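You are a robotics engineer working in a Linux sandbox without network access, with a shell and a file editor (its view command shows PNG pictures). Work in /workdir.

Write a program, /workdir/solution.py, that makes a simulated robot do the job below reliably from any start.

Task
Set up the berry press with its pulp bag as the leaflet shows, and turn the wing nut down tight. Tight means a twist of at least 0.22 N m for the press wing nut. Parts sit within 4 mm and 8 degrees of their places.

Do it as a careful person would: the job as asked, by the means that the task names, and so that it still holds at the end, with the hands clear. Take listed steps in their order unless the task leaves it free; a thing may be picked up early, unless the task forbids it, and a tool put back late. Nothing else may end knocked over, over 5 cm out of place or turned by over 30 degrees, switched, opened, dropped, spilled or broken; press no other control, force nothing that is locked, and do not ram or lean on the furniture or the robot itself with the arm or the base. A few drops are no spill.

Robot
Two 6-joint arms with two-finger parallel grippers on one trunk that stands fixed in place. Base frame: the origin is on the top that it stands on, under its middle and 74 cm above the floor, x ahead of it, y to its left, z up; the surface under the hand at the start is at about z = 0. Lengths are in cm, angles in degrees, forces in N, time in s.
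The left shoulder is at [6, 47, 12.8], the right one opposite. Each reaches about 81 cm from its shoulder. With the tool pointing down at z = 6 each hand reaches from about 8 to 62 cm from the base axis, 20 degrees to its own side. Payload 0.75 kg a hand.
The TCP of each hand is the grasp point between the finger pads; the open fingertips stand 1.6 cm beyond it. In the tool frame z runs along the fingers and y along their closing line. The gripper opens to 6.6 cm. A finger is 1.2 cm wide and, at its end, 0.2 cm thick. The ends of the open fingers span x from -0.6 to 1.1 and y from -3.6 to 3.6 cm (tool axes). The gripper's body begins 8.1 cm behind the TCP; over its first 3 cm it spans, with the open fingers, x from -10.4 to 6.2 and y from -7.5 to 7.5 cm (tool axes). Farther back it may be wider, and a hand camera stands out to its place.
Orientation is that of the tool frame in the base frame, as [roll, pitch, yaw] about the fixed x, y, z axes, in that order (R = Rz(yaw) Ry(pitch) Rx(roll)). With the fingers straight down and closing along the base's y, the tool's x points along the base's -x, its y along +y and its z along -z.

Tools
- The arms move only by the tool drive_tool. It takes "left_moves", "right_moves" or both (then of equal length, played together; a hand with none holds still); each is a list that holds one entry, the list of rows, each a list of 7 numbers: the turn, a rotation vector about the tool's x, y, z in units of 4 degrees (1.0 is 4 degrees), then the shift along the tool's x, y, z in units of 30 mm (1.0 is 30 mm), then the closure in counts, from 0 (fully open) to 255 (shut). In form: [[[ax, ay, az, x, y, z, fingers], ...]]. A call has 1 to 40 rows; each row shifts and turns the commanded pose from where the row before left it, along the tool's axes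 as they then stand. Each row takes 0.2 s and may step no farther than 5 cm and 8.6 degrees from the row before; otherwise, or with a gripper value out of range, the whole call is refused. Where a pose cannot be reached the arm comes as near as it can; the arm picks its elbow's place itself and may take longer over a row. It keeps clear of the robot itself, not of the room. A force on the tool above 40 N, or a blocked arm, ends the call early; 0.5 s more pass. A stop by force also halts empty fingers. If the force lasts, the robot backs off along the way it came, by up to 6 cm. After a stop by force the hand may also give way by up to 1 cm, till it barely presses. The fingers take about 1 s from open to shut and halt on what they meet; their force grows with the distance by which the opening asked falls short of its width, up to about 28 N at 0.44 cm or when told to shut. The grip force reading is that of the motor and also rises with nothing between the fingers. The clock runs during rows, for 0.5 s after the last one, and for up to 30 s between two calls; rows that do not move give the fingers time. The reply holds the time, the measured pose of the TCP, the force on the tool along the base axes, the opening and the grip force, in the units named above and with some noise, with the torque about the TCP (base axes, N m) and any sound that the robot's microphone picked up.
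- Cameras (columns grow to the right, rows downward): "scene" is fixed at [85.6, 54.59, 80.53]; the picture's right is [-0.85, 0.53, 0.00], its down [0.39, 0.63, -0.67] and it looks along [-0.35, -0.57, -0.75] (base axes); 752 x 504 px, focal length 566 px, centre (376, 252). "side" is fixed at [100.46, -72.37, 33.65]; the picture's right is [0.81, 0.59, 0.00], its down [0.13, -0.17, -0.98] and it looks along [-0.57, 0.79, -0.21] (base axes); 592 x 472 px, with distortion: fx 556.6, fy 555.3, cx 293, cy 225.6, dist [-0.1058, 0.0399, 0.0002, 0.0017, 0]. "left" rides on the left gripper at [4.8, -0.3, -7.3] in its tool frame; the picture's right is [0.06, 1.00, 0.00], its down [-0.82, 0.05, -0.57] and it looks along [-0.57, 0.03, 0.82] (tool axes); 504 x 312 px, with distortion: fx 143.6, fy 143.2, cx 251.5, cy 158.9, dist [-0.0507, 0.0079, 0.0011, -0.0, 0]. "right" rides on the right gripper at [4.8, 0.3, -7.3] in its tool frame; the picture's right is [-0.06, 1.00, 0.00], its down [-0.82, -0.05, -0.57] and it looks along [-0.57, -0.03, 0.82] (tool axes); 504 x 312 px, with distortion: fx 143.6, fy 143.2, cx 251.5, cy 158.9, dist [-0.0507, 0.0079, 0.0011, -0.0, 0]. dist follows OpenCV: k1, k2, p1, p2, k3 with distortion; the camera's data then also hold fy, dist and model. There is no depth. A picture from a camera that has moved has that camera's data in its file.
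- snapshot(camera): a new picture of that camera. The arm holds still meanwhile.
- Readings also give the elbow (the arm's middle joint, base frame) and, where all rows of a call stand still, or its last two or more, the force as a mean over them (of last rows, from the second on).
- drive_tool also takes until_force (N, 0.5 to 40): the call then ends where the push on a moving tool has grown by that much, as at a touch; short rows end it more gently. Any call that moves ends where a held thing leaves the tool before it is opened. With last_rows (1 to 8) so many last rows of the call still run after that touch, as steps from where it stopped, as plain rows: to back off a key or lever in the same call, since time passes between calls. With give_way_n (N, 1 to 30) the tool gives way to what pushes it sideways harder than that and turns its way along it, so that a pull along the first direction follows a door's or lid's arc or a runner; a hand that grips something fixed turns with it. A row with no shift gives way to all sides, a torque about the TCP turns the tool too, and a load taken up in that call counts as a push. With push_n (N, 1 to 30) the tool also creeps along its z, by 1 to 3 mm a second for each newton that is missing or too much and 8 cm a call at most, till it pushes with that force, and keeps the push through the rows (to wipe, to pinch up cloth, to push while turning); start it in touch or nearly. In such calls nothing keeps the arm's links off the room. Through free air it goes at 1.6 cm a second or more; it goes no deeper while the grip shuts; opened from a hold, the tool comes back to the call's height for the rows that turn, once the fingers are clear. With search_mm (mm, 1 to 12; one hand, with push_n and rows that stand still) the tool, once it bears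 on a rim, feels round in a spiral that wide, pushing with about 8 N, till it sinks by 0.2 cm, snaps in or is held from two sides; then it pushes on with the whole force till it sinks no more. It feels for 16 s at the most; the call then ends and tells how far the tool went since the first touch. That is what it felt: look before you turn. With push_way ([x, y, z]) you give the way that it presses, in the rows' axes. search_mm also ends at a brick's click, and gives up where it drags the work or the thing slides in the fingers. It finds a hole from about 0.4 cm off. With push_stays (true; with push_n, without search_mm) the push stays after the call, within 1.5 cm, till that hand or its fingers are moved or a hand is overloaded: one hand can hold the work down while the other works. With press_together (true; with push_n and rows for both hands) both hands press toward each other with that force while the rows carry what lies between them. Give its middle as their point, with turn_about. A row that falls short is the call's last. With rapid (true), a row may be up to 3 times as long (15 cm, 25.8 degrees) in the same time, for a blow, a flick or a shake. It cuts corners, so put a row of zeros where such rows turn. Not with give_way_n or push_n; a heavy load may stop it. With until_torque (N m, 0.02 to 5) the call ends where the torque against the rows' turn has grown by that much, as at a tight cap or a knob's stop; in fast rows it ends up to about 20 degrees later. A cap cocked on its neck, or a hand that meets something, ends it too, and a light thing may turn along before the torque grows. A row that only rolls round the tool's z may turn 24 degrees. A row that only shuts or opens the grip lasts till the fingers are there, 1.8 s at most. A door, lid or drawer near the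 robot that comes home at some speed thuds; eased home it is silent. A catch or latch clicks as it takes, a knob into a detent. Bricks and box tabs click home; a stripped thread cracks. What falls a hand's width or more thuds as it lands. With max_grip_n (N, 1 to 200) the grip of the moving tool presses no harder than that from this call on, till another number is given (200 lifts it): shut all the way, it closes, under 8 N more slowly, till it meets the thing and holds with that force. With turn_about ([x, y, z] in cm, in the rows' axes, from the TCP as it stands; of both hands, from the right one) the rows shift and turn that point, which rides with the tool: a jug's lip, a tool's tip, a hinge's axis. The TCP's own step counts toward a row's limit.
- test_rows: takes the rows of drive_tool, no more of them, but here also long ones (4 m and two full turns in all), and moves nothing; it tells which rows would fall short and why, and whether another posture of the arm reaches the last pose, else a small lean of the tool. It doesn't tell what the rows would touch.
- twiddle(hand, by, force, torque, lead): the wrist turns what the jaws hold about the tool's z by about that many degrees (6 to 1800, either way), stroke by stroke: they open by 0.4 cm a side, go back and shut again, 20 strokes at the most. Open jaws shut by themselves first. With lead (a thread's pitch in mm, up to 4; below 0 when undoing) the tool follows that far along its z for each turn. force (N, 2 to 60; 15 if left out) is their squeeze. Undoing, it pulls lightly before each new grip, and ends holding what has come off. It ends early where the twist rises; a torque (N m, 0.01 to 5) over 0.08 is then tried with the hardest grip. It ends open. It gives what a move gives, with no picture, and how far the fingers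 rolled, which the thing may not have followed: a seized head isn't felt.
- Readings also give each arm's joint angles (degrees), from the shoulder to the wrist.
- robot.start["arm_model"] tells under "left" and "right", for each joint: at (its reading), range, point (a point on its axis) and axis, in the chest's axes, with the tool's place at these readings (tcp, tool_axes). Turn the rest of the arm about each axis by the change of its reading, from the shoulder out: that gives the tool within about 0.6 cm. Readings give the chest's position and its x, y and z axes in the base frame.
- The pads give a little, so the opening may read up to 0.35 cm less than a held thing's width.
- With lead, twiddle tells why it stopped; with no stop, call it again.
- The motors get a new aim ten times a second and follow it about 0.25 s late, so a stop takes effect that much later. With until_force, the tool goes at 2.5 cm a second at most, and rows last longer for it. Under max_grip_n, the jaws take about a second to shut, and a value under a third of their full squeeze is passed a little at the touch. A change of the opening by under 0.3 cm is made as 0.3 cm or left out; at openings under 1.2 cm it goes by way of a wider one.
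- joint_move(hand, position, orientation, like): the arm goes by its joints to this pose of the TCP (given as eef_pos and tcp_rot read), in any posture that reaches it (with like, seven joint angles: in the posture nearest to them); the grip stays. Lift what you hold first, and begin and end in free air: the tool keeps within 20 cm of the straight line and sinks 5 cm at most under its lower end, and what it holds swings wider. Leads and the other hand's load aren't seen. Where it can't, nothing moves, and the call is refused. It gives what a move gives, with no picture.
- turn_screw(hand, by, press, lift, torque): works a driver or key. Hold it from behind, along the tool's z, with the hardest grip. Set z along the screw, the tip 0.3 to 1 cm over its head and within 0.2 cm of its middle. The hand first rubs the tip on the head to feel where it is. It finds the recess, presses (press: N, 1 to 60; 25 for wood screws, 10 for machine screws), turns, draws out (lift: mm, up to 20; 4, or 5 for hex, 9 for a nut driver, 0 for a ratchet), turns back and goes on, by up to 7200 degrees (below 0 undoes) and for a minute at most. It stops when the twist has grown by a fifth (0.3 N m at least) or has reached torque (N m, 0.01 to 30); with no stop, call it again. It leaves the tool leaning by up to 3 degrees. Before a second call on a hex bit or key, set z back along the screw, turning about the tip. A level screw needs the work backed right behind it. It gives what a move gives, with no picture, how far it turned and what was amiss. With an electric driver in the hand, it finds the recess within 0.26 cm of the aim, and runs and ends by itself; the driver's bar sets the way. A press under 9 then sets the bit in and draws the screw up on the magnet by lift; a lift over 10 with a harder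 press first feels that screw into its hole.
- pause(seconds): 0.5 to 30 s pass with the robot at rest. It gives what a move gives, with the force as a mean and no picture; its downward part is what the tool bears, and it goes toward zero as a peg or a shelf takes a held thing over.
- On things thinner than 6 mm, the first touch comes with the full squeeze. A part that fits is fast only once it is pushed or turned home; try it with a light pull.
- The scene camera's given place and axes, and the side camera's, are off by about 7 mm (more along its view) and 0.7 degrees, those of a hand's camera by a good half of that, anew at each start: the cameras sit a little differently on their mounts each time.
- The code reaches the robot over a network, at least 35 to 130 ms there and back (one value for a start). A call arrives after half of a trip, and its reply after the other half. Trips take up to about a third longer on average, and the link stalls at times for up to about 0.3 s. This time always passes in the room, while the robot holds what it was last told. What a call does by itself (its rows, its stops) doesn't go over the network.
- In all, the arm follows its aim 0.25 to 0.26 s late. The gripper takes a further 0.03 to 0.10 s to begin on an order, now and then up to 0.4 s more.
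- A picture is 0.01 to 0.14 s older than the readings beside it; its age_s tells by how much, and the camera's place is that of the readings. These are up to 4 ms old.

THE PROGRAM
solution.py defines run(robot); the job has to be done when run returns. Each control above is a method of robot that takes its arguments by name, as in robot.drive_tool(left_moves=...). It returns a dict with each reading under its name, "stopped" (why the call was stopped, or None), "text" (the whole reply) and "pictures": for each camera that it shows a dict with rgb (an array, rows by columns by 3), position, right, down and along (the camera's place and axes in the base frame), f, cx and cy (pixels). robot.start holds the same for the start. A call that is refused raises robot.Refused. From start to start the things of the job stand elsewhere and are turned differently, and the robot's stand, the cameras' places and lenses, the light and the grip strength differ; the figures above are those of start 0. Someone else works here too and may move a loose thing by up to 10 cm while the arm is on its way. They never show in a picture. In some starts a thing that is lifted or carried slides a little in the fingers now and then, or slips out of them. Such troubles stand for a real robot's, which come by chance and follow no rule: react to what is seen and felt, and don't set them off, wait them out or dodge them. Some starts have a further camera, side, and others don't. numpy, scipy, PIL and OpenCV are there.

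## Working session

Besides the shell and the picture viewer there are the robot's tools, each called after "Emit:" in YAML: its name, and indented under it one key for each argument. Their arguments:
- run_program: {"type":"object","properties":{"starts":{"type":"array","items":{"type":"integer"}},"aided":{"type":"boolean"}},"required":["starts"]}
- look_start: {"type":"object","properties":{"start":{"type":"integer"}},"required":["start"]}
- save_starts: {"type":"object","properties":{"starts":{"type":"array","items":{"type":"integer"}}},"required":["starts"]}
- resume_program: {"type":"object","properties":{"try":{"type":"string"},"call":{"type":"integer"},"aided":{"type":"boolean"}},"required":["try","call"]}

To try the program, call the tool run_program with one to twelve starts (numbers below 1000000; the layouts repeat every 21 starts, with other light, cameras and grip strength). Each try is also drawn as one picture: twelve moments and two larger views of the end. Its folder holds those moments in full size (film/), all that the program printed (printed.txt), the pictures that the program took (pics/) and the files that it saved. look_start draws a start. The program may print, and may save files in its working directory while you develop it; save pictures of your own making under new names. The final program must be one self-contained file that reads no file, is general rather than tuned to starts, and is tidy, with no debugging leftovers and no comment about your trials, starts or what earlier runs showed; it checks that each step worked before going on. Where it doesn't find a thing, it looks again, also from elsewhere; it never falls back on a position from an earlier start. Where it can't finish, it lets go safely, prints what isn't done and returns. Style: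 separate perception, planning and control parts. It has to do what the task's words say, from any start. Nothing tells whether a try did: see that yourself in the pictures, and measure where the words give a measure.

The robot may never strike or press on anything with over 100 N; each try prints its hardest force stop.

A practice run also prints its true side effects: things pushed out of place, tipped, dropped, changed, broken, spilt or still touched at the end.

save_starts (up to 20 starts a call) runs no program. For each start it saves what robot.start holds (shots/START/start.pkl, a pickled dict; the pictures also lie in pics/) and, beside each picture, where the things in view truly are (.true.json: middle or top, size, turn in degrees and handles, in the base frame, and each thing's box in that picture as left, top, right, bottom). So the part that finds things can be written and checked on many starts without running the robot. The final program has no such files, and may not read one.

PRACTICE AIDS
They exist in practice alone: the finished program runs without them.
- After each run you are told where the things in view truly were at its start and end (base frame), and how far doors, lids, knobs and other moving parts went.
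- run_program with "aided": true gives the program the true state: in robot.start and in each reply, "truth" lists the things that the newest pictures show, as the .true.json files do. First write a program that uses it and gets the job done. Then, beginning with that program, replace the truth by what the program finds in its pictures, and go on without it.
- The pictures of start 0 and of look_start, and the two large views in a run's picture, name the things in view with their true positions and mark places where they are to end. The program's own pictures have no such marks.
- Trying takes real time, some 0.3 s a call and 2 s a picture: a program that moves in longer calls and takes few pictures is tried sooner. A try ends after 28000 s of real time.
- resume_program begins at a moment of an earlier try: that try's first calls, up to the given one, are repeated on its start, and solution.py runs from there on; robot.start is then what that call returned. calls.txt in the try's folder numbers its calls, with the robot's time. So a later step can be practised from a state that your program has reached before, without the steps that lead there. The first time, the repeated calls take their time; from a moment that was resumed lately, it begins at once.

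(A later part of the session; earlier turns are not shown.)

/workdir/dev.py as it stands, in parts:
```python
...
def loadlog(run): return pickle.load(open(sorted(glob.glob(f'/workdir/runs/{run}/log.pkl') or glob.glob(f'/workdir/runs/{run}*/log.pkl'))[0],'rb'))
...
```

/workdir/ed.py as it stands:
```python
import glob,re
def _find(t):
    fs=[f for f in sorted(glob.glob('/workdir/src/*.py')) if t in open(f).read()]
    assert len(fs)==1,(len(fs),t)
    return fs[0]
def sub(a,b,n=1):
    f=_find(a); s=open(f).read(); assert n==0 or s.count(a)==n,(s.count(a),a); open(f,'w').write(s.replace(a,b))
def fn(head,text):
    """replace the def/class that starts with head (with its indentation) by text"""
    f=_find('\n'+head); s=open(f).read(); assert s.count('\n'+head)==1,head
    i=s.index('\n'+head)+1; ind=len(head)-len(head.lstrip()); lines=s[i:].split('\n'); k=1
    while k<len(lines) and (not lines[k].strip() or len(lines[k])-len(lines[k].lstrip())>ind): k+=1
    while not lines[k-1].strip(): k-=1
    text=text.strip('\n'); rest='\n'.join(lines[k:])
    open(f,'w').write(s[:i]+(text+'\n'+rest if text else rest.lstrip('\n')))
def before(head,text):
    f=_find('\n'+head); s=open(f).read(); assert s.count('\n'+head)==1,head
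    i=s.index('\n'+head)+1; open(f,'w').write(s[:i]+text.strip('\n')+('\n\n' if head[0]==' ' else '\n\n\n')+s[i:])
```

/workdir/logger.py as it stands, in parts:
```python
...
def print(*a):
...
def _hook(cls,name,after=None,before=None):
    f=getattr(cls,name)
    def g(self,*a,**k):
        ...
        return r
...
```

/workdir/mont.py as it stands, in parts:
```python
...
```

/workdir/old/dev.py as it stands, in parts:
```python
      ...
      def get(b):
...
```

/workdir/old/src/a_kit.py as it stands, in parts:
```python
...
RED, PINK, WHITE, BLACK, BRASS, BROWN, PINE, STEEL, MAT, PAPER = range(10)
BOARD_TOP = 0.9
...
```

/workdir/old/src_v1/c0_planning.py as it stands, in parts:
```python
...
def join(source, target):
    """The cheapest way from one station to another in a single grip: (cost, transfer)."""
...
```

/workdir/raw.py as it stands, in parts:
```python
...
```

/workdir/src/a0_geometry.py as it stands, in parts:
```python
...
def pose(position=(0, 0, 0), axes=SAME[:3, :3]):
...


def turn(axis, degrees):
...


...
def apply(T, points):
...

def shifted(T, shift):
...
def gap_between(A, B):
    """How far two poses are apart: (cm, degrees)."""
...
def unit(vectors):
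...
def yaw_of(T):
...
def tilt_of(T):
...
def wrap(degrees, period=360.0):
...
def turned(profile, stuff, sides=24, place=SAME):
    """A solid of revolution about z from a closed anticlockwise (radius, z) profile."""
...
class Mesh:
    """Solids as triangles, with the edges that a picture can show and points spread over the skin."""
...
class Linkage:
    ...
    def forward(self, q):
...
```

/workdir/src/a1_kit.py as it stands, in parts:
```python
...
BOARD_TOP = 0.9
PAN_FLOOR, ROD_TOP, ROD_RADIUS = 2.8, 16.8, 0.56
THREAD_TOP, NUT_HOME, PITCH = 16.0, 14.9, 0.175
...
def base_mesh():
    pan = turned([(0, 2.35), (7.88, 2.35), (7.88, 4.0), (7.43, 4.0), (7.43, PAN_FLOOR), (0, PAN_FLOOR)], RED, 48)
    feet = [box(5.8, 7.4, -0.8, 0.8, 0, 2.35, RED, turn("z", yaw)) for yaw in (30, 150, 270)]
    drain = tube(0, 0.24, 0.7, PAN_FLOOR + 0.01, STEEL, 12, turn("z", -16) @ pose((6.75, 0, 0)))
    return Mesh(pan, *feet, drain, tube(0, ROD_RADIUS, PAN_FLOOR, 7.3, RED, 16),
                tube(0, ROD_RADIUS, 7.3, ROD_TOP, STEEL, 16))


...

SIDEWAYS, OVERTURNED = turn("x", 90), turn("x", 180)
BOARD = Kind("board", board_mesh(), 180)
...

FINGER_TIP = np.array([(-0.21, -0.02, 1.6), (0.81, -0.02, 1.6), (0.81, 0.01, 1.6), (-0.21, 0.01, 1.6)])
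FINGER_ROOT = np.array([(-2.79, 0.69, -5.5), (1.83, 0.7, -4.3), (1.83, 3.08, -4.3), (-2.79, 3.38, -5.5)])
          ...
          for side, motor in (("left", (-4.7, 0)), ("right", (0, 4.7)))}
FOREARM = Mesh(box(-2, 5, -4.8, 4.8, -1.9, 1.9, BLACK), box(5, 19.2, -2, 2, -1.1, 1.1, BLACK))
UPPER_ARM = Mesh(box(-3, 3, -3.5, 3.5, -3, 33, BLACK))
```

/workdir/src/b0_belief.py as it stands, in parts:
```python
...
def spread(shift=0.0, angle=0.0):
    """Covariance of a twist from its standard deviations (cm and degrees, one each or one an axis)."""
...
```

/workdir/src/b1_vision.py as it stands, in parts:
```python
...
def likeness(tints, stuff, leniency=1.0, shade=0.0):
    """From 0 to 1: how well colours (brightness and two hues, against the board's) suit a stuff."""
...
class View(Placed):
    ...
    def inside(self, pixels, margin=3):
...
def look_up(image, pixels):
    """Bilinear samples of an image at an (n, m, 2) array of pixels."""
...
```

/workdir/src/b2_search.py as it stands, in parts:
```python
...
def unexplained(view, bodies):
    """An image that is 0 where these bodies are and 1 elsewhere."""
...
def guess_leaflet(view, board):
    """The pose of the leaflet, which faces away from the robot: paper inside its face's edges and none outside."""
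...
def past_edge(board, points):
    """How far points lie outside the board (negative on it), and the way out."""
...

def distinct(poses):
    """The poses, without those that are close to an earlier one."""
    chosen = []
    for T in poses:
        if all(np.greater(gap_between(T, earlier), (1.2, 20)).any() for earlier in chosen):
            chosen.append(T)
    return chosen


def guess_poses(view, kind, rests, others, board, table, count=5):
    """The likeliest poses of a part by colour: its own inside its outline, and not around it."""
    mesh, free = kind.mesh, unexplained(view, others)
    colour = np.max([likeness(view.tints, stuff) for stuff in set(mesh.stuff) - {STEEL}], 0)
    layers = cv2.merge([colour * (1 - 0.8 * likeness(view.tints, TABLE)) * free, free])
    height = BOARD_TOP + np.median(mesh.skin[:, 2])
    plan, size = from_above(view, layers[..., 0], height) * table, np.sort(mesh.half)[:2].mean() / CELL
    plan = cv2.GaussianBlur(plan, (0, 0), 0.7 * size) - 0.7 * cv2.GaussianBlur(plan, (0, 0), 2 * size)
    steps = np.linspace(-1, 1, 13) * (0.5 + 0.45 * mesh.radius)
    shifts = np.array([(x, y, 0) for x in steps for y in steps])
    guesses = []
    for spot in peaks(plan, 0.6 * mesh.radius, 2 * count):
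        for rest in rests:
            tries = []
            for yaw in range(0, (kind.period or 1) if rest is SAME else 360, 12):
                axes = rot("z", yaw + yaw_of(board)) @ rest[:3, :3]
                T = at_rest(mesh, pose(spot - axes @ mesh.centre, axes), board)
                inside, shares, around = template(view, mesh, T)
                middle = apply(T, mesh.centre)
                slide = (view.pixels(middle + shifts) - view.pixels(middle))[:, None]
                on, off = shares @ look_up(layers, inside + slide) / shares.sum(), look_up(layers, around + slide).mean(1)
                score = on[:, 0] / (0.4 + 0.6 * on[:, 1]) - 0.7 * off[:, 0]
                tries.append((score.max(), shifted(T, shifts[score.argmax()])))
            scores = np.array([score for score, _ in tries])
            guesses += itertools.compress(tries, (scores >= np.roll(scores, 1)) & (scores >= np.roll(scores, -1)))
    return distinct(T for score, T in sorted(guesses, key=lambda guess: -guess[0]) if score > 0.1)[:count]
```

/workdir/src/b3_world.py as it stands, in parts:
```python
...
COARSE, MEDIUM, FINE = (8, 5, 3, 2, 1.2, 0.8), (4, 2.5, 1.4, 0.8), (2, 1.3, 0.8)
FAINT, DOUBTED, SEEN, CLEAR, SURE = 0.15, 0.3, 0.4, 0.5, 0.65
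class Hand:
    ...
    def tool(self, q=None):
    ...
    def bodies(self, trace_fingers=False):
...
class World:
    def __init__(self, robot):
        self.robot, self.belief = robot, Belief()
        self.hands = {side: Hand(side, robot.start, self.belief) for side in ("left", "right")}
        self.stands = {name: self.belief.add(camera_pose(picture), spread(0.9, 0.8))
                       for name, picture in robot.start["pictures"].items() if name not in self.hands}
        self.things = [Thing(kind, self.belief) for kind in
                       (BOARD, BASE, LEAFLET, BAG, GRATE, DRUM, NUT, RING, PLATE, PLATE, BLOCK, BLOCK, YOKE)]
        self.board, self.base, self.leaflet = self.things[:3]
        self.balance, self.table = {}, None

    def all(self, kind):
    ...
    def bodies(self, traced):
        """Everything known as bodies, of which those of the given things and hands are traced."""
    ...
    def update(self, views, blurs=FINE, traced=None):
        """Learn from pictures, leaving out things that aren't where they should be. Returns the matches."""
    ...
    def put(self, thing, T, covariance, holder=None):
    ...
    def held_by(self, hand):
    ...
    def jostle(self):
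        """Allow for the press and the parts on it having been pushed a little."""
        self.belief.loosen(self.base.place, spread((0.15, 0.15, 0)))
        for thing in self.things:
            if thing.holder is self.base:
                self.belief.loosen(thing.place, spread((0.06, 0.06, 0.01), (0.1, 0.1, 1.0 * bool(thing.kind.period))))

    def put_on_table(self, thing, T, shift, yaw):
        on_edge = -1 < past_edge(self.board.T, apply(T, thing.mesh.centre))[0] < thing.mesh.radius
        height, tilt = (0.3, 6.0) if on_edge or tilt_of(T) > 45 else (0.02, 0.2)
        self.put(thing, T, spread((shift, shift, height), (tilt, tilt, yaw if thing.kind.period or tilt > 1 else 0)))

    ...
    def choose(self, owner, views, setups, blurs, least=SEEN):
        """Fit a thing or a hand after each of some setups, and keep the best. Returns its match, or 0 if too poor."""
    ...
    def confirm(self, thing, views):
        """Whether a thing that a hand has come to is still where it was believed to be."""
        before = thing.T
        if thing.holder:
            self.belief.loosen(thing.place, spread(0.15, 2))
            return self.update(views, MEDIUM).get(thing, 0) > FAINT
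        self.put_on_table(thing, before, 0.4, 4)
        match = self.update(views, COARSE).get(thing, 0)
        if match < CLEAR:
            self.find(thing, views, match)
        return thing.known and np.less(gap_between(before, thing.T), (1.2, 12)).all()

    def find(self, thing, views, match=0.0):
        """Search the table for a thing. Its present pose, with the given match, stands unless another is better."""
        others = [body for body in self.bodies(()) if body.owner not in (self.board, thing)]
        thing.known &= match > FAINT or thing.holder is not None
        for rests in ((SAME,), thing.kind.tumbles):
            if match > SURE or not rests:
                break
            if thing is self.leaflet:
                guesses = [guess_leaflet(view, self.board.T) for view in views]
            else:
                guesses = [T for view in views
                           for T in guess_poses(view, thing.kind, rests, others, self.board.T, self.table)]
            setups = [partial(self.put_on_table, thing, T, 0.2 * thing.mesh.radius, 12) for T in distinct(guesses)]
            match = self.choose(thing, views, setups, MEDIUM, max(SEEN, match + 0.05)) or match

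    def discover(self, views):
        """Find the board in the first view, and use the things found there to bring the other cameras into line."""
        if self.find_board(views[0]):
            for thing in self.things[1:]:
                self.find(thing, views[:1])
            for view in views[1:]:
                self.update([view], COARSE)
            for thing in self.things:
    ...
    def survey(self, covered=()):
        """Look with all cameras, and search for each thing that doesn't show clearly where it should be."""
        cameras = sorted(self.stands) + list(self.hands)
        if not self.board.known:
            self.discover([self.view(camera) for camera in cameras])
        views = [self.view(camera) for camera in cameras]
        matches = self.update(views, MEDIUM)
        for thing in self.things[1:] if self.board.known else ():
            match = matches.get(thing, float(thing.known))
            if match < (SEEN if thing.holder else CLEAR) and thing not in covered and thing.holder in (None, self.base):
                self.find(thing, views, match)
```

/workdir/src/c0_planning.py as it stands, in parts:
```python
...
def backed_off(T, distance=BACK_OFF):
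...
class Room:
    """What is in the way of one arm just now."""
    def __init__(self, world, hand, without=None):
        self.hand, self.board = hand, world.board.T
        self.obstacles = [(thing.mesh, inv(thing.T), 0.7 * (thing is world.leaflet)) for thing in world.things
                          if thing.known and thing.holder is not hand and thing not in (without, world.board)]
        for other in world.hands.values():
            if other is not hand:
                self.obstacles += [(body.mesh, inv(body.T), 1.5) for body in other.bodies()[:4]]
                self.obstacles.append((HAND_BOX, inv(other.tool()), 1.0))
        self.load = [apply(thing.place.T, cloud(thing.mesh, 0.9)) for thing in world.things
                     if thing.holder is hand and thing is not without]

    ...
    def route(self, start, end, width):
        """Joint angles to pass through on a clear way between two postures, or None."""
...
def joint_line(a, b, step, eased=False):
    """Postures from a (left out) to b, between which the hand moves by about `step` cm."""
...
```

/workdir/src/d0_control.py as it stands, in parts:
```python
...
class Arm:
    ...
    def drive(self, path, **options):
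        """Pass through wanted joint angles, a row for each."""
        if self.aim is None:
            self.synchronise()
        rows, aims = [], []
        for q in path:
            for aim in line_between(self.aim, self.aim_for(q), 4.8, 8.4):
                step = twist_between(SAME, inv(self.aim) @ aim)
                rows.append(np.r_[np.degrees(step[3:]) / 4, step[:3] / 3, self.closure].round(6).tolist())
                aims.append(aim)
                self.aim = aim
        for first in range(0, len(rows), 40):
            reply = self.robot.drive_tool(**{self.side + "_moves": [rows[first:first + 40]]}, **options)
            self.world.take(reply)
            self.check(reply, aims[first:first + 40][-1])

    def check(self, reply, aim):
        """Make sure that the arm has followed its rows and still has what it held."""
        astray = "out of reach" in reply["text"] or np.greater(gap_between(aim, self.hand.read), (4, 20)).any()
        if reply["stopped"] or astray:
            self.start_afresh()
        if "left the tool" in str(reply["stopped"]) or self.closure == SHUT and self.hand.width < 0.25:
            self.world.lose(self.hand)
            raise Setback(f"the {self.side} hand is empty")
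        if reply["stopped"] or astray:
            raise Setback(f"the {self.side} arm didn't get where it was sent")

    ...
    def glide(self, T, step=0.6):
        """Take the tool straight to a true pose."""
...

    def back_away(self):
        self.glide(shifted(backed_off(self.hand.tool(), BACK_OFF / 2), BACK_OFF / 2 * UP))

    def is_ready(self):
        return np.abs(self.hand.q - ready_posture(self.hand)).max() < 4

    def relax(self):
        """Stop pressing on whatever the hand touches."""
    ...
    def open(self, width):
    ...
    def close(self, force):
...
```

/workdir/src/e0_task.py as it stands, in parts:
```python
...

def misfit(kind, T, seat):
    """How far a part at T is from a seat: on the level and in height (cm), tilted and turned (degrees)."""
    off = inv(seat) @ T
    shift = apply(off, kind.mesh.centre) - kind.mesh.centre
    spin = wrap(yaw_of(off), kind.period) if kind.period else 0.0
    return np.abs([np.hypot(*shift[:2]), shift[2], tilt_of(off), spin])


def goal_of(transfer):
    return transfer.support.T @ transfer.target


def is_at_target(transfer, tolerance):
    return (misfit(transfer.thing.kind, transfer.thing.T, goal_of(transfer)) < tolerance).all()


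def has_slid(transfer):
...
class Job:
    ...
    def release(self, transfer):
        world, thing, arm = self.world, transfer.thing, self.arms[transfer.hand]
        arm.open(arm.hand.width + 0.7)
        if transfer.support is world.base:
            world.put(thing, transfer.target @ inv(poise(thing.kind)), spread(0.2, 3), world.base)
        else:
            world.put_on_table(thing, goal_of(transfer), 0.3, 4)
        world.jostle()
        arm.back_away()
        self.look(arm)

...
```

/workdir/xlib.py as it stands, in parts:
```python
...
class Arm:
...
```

View /workdir/tmp/a.png

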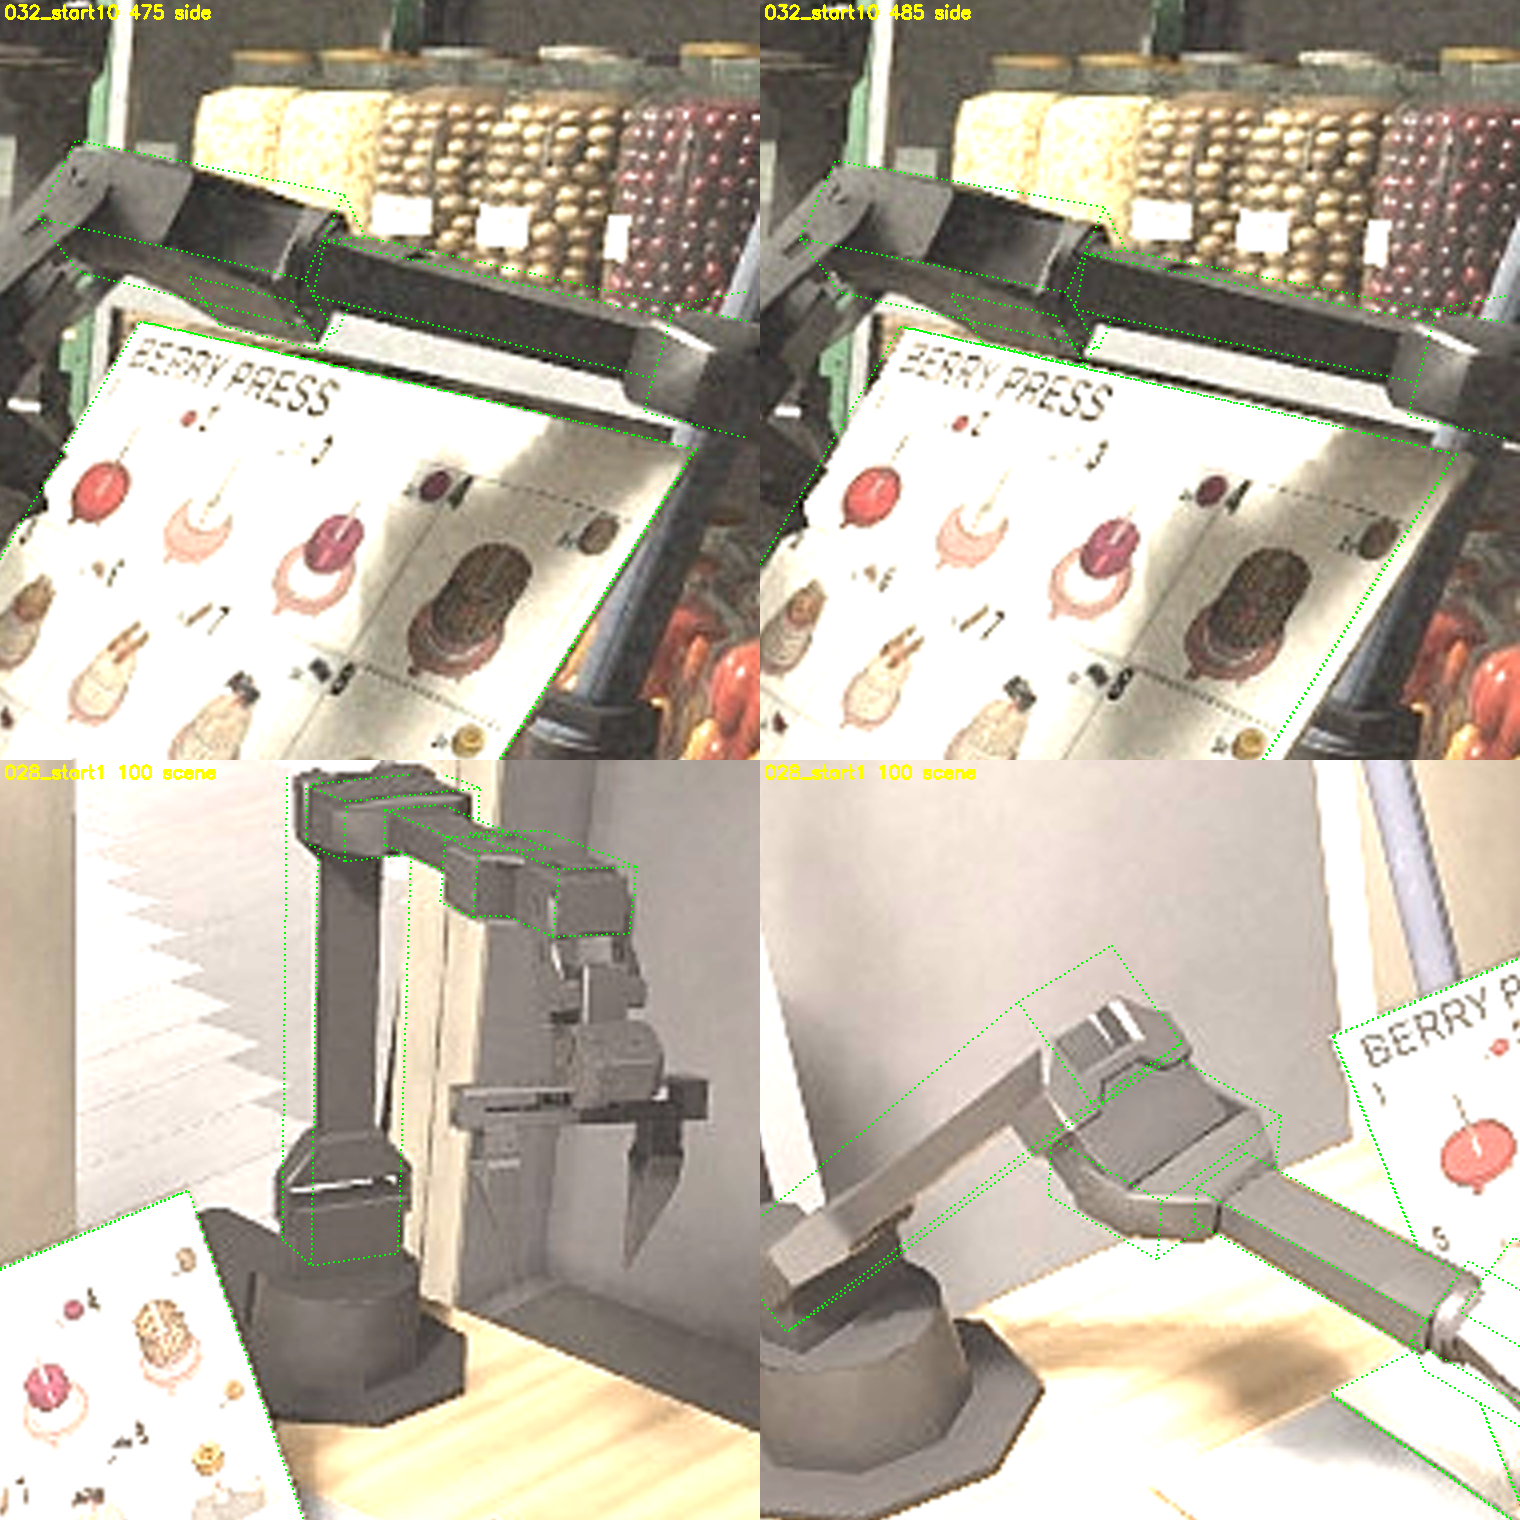

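```bash
cd /workdir && export OMP_NUM_THREADS=1 OPENBLAS_NUM_THREADS=1; cat > tmp/e.py <<'EOF'
import sys; sys.path.insert(0,'/workdir')
from ed import *
sub("0.7 * (thing is world.leaflet)","1.3 * (thing is world.leaflet)")
sub("FOREARM = Mesh(box(-2, 5, -4.8, 4.8, -1.9, 1.9, BLACK), box(5, 19.2,","FOREARM = Mesh(box(-2, 6.3, -4.8, 4.8, -1.9, 1.9, BLACK), box(6.3, 19.2,")
sub("rows, aims = [], []","rows, postures = [], []")
sub("aims.append(aim)","postures.append(q)")
sub("self.check(reply, aims[first:first + 40][-1])","self.check(reply, self.hand.linkage.forward(postures[first:first + 40][-1]))")
sub("def check(self, reply, aim):","def check(self, reply, T):")
sub("gap_between(aim, self.hand.read), (4, 20))","gap_between(T, self.hand.read), (3.5, 20))")
EOF
python tmp/e.py; cat > tq.py <<'EOF'
"""tq.py prefixes: twist against roll in the last stroke"""
from dev import *
for run in sorted(f for p in sys.argv[1:] for f in glob.glob(f'runs/{p}*')):
    L=loadlog(os.path.basename(run)); S=[d['n'] for n,k,d in L if k=='print' and d['text'].startswith('stroke')]
    if len(S)<2: continue
    o=[]
    for name,k,d in L:
        if name=='drive_tool' and S[-2]<d['n']<S[-1]:
            s=list(k)[0][:-6]; R=Rotation.from_euler('xyz',d[s+'_tcp_rot'],degrees=True).as_matrix(); o.append(f"{d[s+'_joint angles'][-1]:.0f}:{-100*np.dot(d[s+'_moment'],R[:,2]):.0f}")
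    print(run[5:],s[0],round(180-tilt_of(R)),' '.join(o[-13:-2]))
EOF
python tq.py 029 032; python tr.py 032_start11 250 700
```

```text
029_start0 r 16 32:32 34:38 36:39 38:39 40:43 42:52 44:49 46:52 47:55 49:61 51:63
029_start4 r 16 2:35 4:34 6:42 8:43 10:48 12:51 14:53 15:55 17:56 19:57 21:67
029_start6 r 16 102:25 109:23 114:37 116:34 118:40 120:40 122:46 124:50 126:53 128:57 130:61
029_start7 r 17 45:26 51:33 53:35 55:41 57:33 59:39 61:49 63:50 65:54 67:58 68:64
032_start10 r 22 -6:44 -4:46 -2:45 -0:54 2:37 4:39 6:57 8:55 10:58 12:57 14:62
032_start11 r 22 7:38 9:38 11:43 13:45 15:47 17:53 19:41 21:47 23:50 25:56 27:66
032_start13 r 15 33:40 34:42 36:41 39:46 40:47 42:52 44:46 46:56 48:53 50:53 52:63
032_start2 r 16 40:23 45:26 51:32 53:37 55:39 57:41 59:42 61:50 63:52 65:57 67:61
032_start5 r 15 10:32 12:29 14:33 16:31 18:36 20:40 22:51 24:51 26:52 28:55 29:60
032_start9 l 21 -98:14 -104:20 -110:26 -116:35 -118:36 -120:41 -122:43 -124:51 -126:48 -128:52 -130:68
274  drum [0.2 0.  6.5] yaw -0 tilt 1;
276 # release drum right cost 1.1 skew 0 base lean 45
279  drum [0.2 0.  6.3] yaw -0 tilt 0;
287 # grasp plate left cost 2.0 skew 0 base lean 27
307  plate [-0.05  2.7  13.3 ] yaw 0 tilt 1;
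309 # lower plate left cost 2.0 skew 0 base lean 27
311  plate [ 0.05  2.6  12.7 ] yaw 0 tilt 1;
334  plate [-0.05  2.7   9.  ] yaw 0 tilt 0;
336 # release plate left cost 2.0 skew 0 base lean 27
347 # grasp plate left cost 2.2 skew 0 base lean 36
364  plate [-0.05 -2.6  13.5 ] yaw 1 tilt 0;
366 # lower plate left cost 2.2 skew 0 base lean 36
370  plate [-0.15 -2.7  12.9 ] yaw 1 tilt 1;
396  plate [ 0.15 -2.7   9.  ] yaw 1 tilt 0;
398 # release plate left cost 2.2 skew 0 base lean 36
409 # grasp block left cost 2.0 skew 0 base lean 27
431  block [ 1.8   0.03 15.6 ] yaw 1 tilt 0;
433 # lower block left cost 2.0 skew 0 base lean 27
436  block [ 2.1  -0.06 14.9 ] yaw 1 tilt 1;
465  block [ 2.1   0.04 11.  ] yaw 1 tilt 1;
467 # release block left cost 2.0 skew 0 base lean 27
478 #  find block True was 0.04 moved 9.3 [26.2  1.8 -0. ] tilt 0
478 # grasp block left cost 3.2 skew 0 base lean 36
500  block [-2.2  -0.04 15.6 ] yaw 1 tilt 0;
502 # lower block left cost 3.2 skew 0 base lean 36
505  block [-2.   -0.03 14.8 ] yaw 1 tilt 1;
530  block [-2.1  -0.14 11.  ] yaw 1 tilt 1;
532 # release block left cost 3.2 skew 0 base lean 36
535  drum [-0.   0.1  6.3] yaw -0 tilt 0; plate [-0.25  2.9   9.  ] yaw 6 tilt 0; block [-2.2   0.06 11.  ] yaw 2 tilt 0; block [ 2.    0.23 11.  ] yaw 4 tilt 0;
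544 # grasp yoke left cost 1.9 skew 0 base lean 36
563  yoke [-0.1 -0.  18.9] yaw 1 tilt 1;
565 # lower yoke left cost 1.9 skew 0 base lean 36
604  yoke [-0.   0.1 12.8] yaw 1 tilt 0;
606 # release yoke left cost 1.9 skew 0 base lean 36
609  yoke [-0.   0.1 12.7] yaw 1 tilt 0;
617 # grasp ring left cost 0.3 skew 0 base lean 27
635  ring [-0.4  -0.11 18.9 ] yaw -0 tilt 0;
637 # lower ring left cost 0.3 skew 0 base lean 27
642  ring [ 0.1  0.  18.1] yaw -0 tilt 1;
667  ring [ 0.   0.  14.5] yaw -0 tilt 0;
669 # release ring left cost 0.3 skew 0 base lean 27
680 # grasp nut left cost 0.3 skew 0 base lean 27
```

```bash
cd /workdir && export OMP_NUM_THREADS=1 OPENBLAS_NUM_THREADS=1; python tl.py 032_start11 524 544 plate | cut -c1-230; python raw.py 032_start11 529:h,530:sc,530:si,534:h,535:sc,535:si plate 100 5.3 1.4
```

```text
524 l [45.18 -2.02 11.2 ] lag [0.01 0.03 0.19] F [-8 16 -4] w 1.67
525 l [45.18 -2.06 11.31] lag [ 0.01 -0.01  0.3 ] F [-6 10 -2] w 1.67
526 l [45.18 -1.96 11.15] lag [0.01 0.07 0.14] F [-7 14 -2] w 1.67
527 l [45.21 -1.98 11.09] lag [0.04 0.04 0.09] F [-7 12 -2] w 1.67
528 l [45.28 -2.17 11.13] lag [ 0.11 -0.13  0.11] F [ 2 -2  3] w 1.67
529 l [45.22 -2.08 11.03] lag [ 0.05 -0.05  0.02] F [  5 -11   5] w 1.67
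532 LOOK ['left', 'scene', 'side']  plate 0.56 [45.14  0.06  8.33] tilt 0.4 err [ 0.51  0.26  0.02 -0.15  0.44] plate 0.61 [45.22  0.05  8.34] tilt 0.7 err [0.47 0.25 0.01 0.41 0.73] block 0.71 [45.29 -2.04 10.93] tilt 0.7 err [ 0
532 # release block left cost 3.2 skew 0 base lean 36
533 l [45.33 -2.11 10.93] lag [ 0.09 -0.1   0.01] F [  6 -14   4] w 2.39
534 l [40.74 -2.11 16.31] lag [-0.05  0.09 -0.08] F [ 1 -1 -5] w 2.39
537 LOOK ['left', 'scene', 'side']  plate 0.55 [45.   -0.05  8.33] tilt 0.4 err [ 0.57  0.23  0.01 -2.61  0.37] plate 0.58 [45.25  0.    8.35] tilt 0.7 err [ 0.49  0.23  0.01 -0.02  0.69]
539 l [42.22 33.24 26.02] lag [-0.12 -0.    0.12] F [ 8 -5  4] w 2.39
540 l [42.1  33.27 25.98] lag [-0.23  0.03  0.09] F [-4  2 -3] w 6.54
540 # survey
544 LOOK ['scene', 'side', 'left', 'right']  plate 0.67 [45.   -0.04  8.33] tilt 0.4 err [ 0.57  0.23  0.01 -2.4   0.39] plate 0.67 [45.25 -0.    8.34] tilt 0.7 err [0.49 0.23 0.01 0.1  0.69]
544 # grasp yoke left cost 1.9 skew 0 base lean 36
```

View /workdir/tmp/a.png

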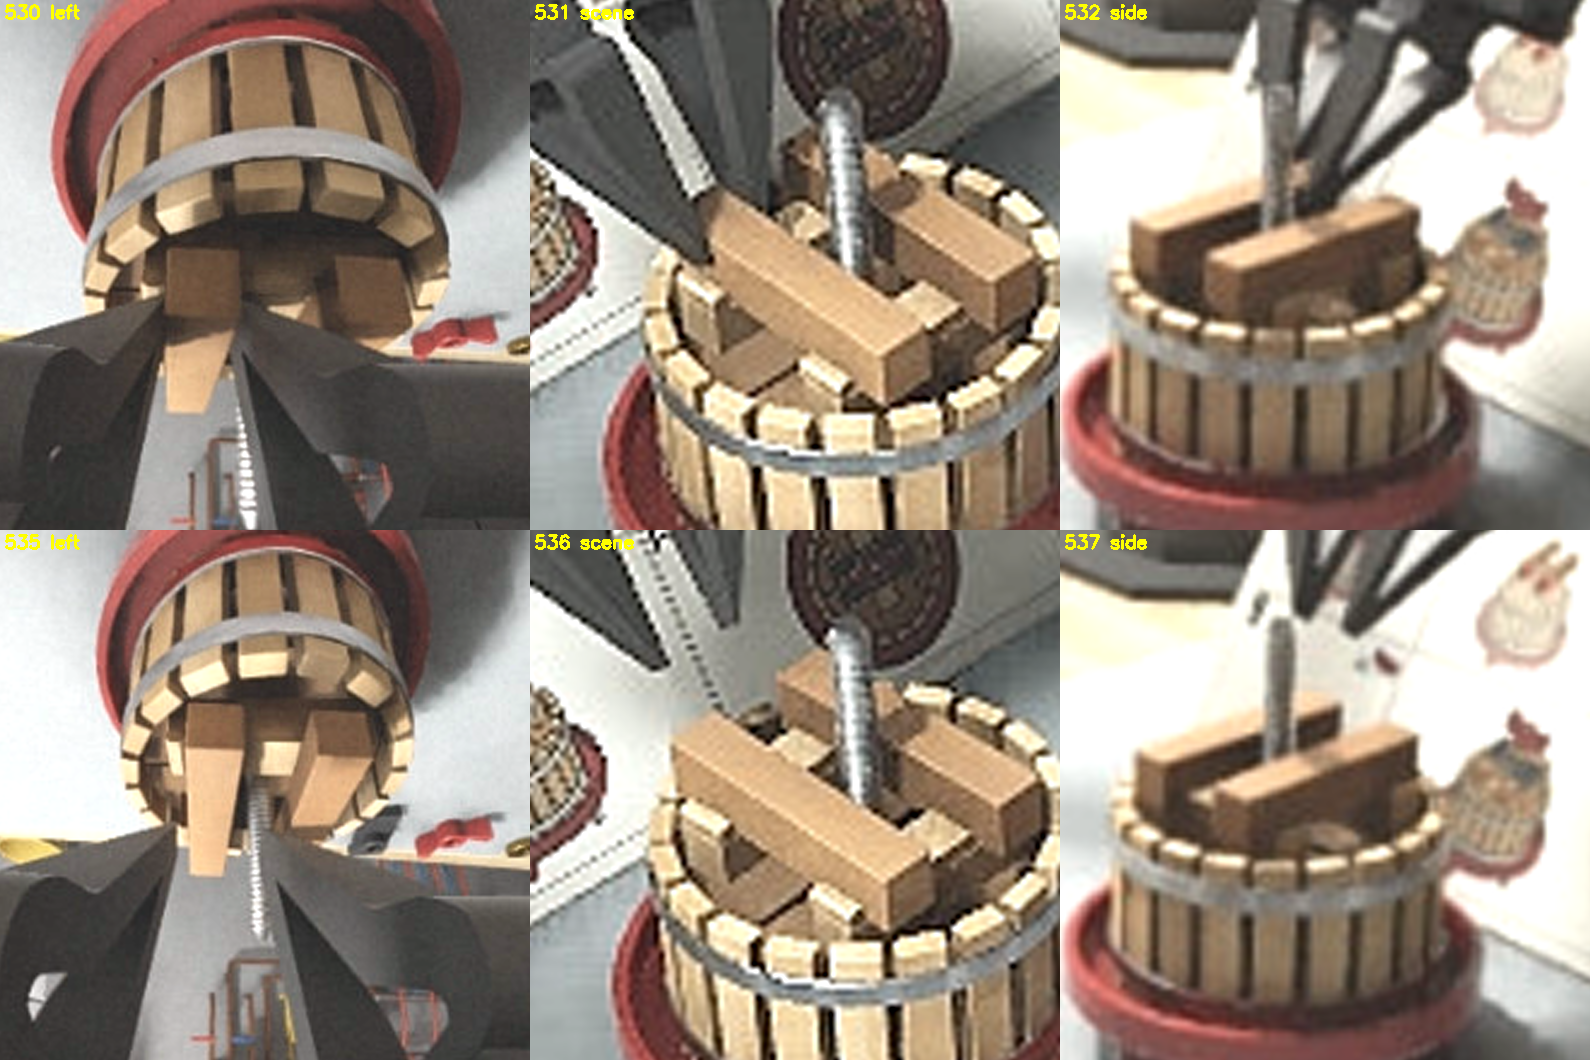

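```bash
cd /workdir && export OMP_NUM_THREADS=1 OPENBLAS_NUM_THREADS=1; cp -r src old/src_032; cat > tmp/e.py <<'EOF'
import sys; sys.path.insert(0,'/workdir')
from ed import *
fn("    def back_away(self",'''
    def back_away(self):
        """Rise off whatever the fingertips may touch, then draw back."""
        start = self.hand.tool()
        self.glide(shifted(start, 0.5 * UP))
        self.glide(shifted(backed_off(start, BACK_OFF / 2), BACK_OFF / 2 * UP))
''')
sub("spread((0.06, 0.06, 0.01), (0.1, 0.1, 1.0 * bool(thing.kind.period)))","spread((0.07, 0.07, 0.01), (0.1, 0.1, 2.0 * bool(thing.kind.period)))")
fn("    def put_on_table(self",'''
    def lay(self, thing, T, shift, yaw):
        """Believe a thing to lie at T. Unless it stands flat on the board or the table, it may be tilted."""
        centre = apply(T, thing.mesh.centre)
        on_edge = -1 < past_edge(self.board.T, centre)[0] < thing.mesh.radius
        on_press = thing.kind.seats and self.base.known and np.hypot(*apply(inv(self.base.T), centre)[:2]) < PAN_RADIUS
        height, tilt = (0.3, 7.0) if on_edge or tilt_of(T) > 1.5 or T[2, 3] > BOARD_TOP + 0.2 else (0.02, 0.2)
        covariance = spread((shift, shift, height), (tilt, tilt, yaw if thing.kind.period or tilt > 1 else 0))
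        self.put(thing, inv(self.base.T) @ T if on_press else T, covariance, self.base if on_press else None)
''')
sub("self.put_on_table(thing, before, 0.4, 4)","self.lay(thing, before, 0.4, 4)")
sub("world.put_on_table(thing, goal_of(transfer), 0.3, 4)","world.lay(thing, goal_of(transfer), 0.3, 4)")
sub("PAN_FLOOR, ROD_TOP, ROD_RADIUS = 2.8, 16.8, 0.56","PAN_FLOOR, PAN_RADIUS, ROD_TOP, ROD_RADIUS = 2.8, 7.88, 16.8, 0.56")
sub("    pan = turned([(0, 2.35), (7.88, 2.35), (7.88, 4.0), (7.43, 4.0), (7.43, PAN_FLOOR), (0, PAN_FLOOR)], RED, 48)",
    "    rim = [(PAN_RADIUS, 2.35), (PAN_RADIUS, 4.0), (7.43, 4.0), (7.43, PAN_FLOOR)]\n    pan = turned([(0, 2.35), *rim, (0, PAN_FLOOR)], RED, 48)")
fn("    def find(self, thing",'''
    def find(self, thing, views, match=0.0):
        """Search for a thing. Its present pose, which has the given match, stands unless another is better."""
        kind, others = thing.kind, [body for body in self.bodies(()) if body.owner not in (self.board, thing)]

        def consider(guesses, shift):
            setups = [partial(self.lay, thing, T, shift, 12) for T in distinct(kind, guesses)]
            return self.choose(thing, views, setups, MEDIUM, max(SEEN, match + 0.05)) or match

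        thing.known &= match > FAINT or thing.holder is not None
        if kind is LEAFLET:
            return consider([guess_leaflet(view, self.board.T) for view in views], 2.0)
        frees = [unexplained(view, others) for view in views]
        for rests in ((SAME,), kind.tumbles):
            if match < SURE:
                match = consider([T for view, free in zip(views, frees)
                                  for T in guess_poses(view, free, kind, rests, self.board.T, self.table)], 0.2 * kind.mesh.radius)
        if match < SURE - 0.1 and kind.seats and len(views) > 1:
            frees = [np.maximum(free, changed(view, self.earlier)) for view, free in zip(views, frees)]
            match = consider(guess_fallen(views, frees, kind, self.table), 0.5)
        return match
''')
sub("self.balance, self.table = {}, None","self.balance, self.table, self.earlier = {}, None, []")
sub('''thing.holder in (None, self.base):
                self.find(thing, views, match)
''','''thing.holder in (None, self.base):
                self.find(thing, views, match)
        if all(thing.known for thing in self.things):
            self.earlier = views
''')
fn("def distinct(",'''
def distinct(kind, poses):
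    """The poses of a part, without those in which it looks much as in an earlier one."""
    chosen = []
    for T in poses:
        if all((misfit(kind, T, earlier) > (1.2, 1.2, 20, 20)).any() for earlier in chosen):
            chosen.append(T)
    return chosen


def colour_of(view, mesh):
    """An image of how well each pixel suits a mesh."""
    colour = np.max([likeness(view.tints, stuff) for stuff in set(mesh.stuff) - {STEEL}], 0)
    return colour * (1 - 0.8 * likeness(view.tints, TABLE))
''')
sub("def guess_poses(view, kind, rests, others, board, table, count=5):","def guess_poses(view, free, kind, rests, board, table, count=5):")
sub('''    mesh, free = kind.mesh, unexplained(view, others)
    colour = np.max([likeness(view.tints, stuff) for stuff in set(mesh.stuff) - {STEEL}], 0)
    layers = cv2.merge([colour * (1 - 0.8 * likeness(view.tints, TABLE)) * free, free])
''','''    mesh = kind.mesh
    layers = cv2.merge([colour_of(view, mesh) * free, free])
''')
sub('''    return distinct(T for score, T in sorted(guesses, key=lambda guess: -guess[0]) if score > 0.1)[:count]
''','''    return distinct(kind, [T for score, T in sorted(guesses, key=lambda guess: -guess[0]) if score > 0.1])[:count]


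def changed(view, earlier_views):
    """An image that is 1 where a view differs from an earlier one from the same place, if there is one."""
    for earlier in earlier_views:
        if np.less(gap_between(view.T, earlier.T), (1.5, 1.5)).all():
            light = [np.ascontiguousarray(v.tints[..., 0]) for v in (earlier, view)]
            slide = np.column_stack([np.eye(2), cv2.phaseCorrelate(*light)[0]])
            before, near = cv2.warpAffine(earlier.tints, slide, light[0].shape[::-1]), np.ones((3, 3))
            excess = np.maximum(view.tints - cv2.dilate(before, near), cv2.erode(before, near) - view.tints)
            differs = (excess > (0.15, 0.05, 0.05)).any(2).astype(np.float32)
            return np.clip(3 * cv2.GaussianBlur(differs, (0, 0), 1.5) - 0.3, 0, 1)
    return np.float32(0)


def guess_fallen(views, frees, kind, table, count=30):
    """The likeliest poses of a part that may lie on anything and in any way: random ones, bettered by trial."""
    mesh, random = kind.mesh, np.random.default_rng(0)
    skin, normals = mesh.skin[::3] - mesh.centre, mesh.normals[mesh.skin_faces[::3]]
    layers = [cv2.GaussianBlur((colour_of(view, mesh) - 0.2) * free - 0.1, (0, 0), 1) for view, free in zip(views, frees)]

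    def score(centres, turns):
        axes, total = Rotation.from_quat(turns).as_matrix(), 0.0
        points = centres[:, None] + skin @ axes.transpose(0, 2, 1)
        for view, layer in zip(views, layers):
            facing = np.maximum((unit(view.T[:3, 3] - centres)[:, None] @ axes)[:, 0] @ normals.T, 0)
            pixels = view.pixels(points)
            total += (look_up(layer, pixels) * view.inside(pixels) * facing).mean(1)
        return total + np.minimum(points[..., 2], 0).mean(1)

    def climb(centres, turns, sizes):
        scores = score(centres, turns)
        for size in sizes:
            tried = random.normal(centres, size), unit(random.normal(turns, 0.25 * size))
            gains = score(*tried) - scores
            centres[gains > 0], turns[gains > 0] = tried[0][gains > 0], tried[1][gains > 0]
            scores += np.maximum(gains, 0)
        return centres[np.argsort(-scores)], turns[np.argsort(-scores)]

    n = 30000
    centres = random.choice(TABLE_GRID[table], n) + np.outer(1 + ROD_TOP * random.random(n) ** 2, UP)
    turns = unit(random.normal(0, [(1, 1, 1, 1), (0.2, 0.2, 1, 1)], (n // 2, 2, 4)).reshape(n, 4))
    spots = climb(climb(centres, turns.copy(), ())[0][:400], turns[:400].copy(), np.full(12, 0.8))[0][:40]
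    centres, turns = climb(np.repeat(spots, 10, 0), turns[:400], np.geomspace(0.6, 0.1, 60))
    axes = Rotation.from_quat(turns).as_matrix()
    return distinct(kind, [righted(kind, pose(*guess) @ pose(-mesh.centre)) for guess in zip(centres, axes)])[:count]
''')
fn("def misfit(","")
before("FINGER_TIP = ",'''

def misfit(kind, T, seat):
    """How far a part at T is from a seat: on the level and in height (cm), tilted and turned (degrees)."""
    off = inv(seat) @ T
    shift = apply(off, kind.mesh.centre) - kind.mesh.centre
    spin = wrap(yaw_of(off), kind.period) if kind.period else 0.0
    return np.abs([np.hypot(*shift[:2]), shift[2], tilt_of(off), spin])


def righted(kind, T):
    """A part that is the same either way up is taken to be the right way up."""
    if kind in (BAG, DRUM, BLOCK, RING) and tilt_of(T) > 90:
        return T @ pose(2 * kind.mesh.centre * UP, rot("x", 180))
    return T
''')
sub('SIDEWAYS, OVERTURNED = turn("x", 90), turn("x", 180)','SIDEWAYS = turn("x", 90)')
EOF
python tmp/e.py; sed -i 's/put_on_table/lay/' dev.py t*.py
cat > ex11.py <<'EOF'
# development only: lets parts fall on purpose, to practise the recovery
import pickle,time
DROP=np.random.default_rng(int(time.time()*1000)); DROPPED=Counter()
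_travel=Arm.travel
def travel(a,q):
    t=a.world.held_by(a.hand)
    if t and not DROPPED[t] and DROP.random()<P_DROP and t.kind.name not in SPARED:
        DROPPED[t]+=1
        stops=Room(a.world,a.hand).route(a.hand.q,q,a.hand.width)
        if stops:
            path=[p for x,y in zip(stops,stops[1:]) if not np.allclose(x,y) for p in joint_line(x,y,2.2)]
            a.drive(path[:max(1,int(len(path)*DROP.uniform(*SHARE)))])
            a.open(a.hand.width+1.6); a.drive([a.wanted]*3); print('DROP',t.kind.name,np.round(apply(inv(a.world.base.T),t.T[:3,3]))); a.close(t.kind.squeeze)
    _travel(a,q)
Arm.travel=travel
P_DROP=.6; SHARE=(.4,1.1); SPARED=()
EOF
cat >> logger.py <<'EOF'
def _dump(w,t,views,m=0):
    import pickle
    if len(views)<2 or LOG[0].n<=34 or len(DUMPS)>14: return
    K={id(k):n for n,k in globals().items() if isinstance(k,Kind)}; K.update({id(k.mesh):n+'.mesh' for n,k in globals().items() if isinstance(k,Kind)}); K[id(w.robot)]='None'
    K.update({id(k):n for n,k in globals().items() if n in('World','Thing','Hand','Belief','Unknown','View','Linkage')})
    class P(pickle.Pickler):
        def persistent_id(s,o): return K.get(id(o))
    DUMPS.append(1); P(open(f'find_{LOG[0].n}_{t.kind.name}.pkl','wb')).dump((w,t,views,m,[d['truth'] for _,k,d in LOG[0]._log[-12:] if d.get('truth')]))
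DUMPS=[]; _hook(World,'find',before=_dump)
def _find2(w,r,t,views,m=0):
    us=[u for _,k,d in LOG[0]._log[-12:] for u in d.get('truth') or [] if t.kind.name in u['name']]
    if us and len(views)>1 and t.kind.seats and (m<.3 and LOG[0].n>34 or r<.45):
        c=apply(t.T,t.mesh.centre); u=min(us,key=lambda u:np.linalg.norm(c-u['centre'])); print(f"    match {r:.2f} err {np.linalg.norm(c-u['centre']):.1f} true tilt {u['tilt']} z {u['centre'][2]}")
_hook(World,'find',_find2)
EOF
cat >> dev.py <<'EOF'
def loadfind(f):
    class U(pickle.Unpickler):
        def persistent_load(s,n): return eval(n)
    w,t,views,m,truth=U(open(f,'rb')).load(); return w,t,views,m,[u for T in truth for u in T]
EOF
sed -i 's/for rests in ((SAME,), kind.tumbles):/for rests in ((SAME,),):/' src/b3_world.py; python t1.py "[7,28]" & python t1.py "[7,28]" noside; wait; python t6.py "range(21)" 2>&1 | cut -c1-200 | tail -22
```

```text
7 19s [14.6 31.6  1.  10.4 90. ] baseyaw 0.3  bag(WRONG [-1 -1 -1  0  7]) drum 0.51 nut 0.00 nut(WRONG [-15 -32   1 -10 -90])
7 27s [0.7 0.3 0.1 0.3 1.4] baseyaw 0.1  bag 0.55 drum 0.53 nut(MISS)
28 16s [1.1 0.9 0.3 1.1 9.1] baseyaw -0.8 
28 20s [0.8 0.9 0.3 0.8 3.5] baseyaw -0.6 
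0 20s 
Traceback (most recent call last):
  File "/workdir/t6.py", line 14, in <module>
    try: tr=job.plan(loose)
            ~~~~~~~~^^^^^^^
  File "/workdir/src/e0_task.py", line 186, in plan
    raise Setback(f"the {things[0].kind.name} is out of {'reach' if planners else 'sight'}")
dev.Setback: the grate is out of reach

During handling of the above exception, another exception occurred:

Traceback (most recent call last):
  File "/workdir/t6.py", line 15, in <module>
    except Setback: s+=f'{kind.name} NONE | '; loose[0].place.T=w.base.T@job.free_seats(kind)[0]; continue
                                                                         ~~~~~~~~~~~~~~^^^^^^
  File "/workdir/src/e0_task.py", line 79, in free_seats
    return [seat for seat in thing.kind.seats if id(seat) not in taken]
                             ^^^^^^^^^^
AttributeError: 'Kind' object has no attribute 'kind'
```

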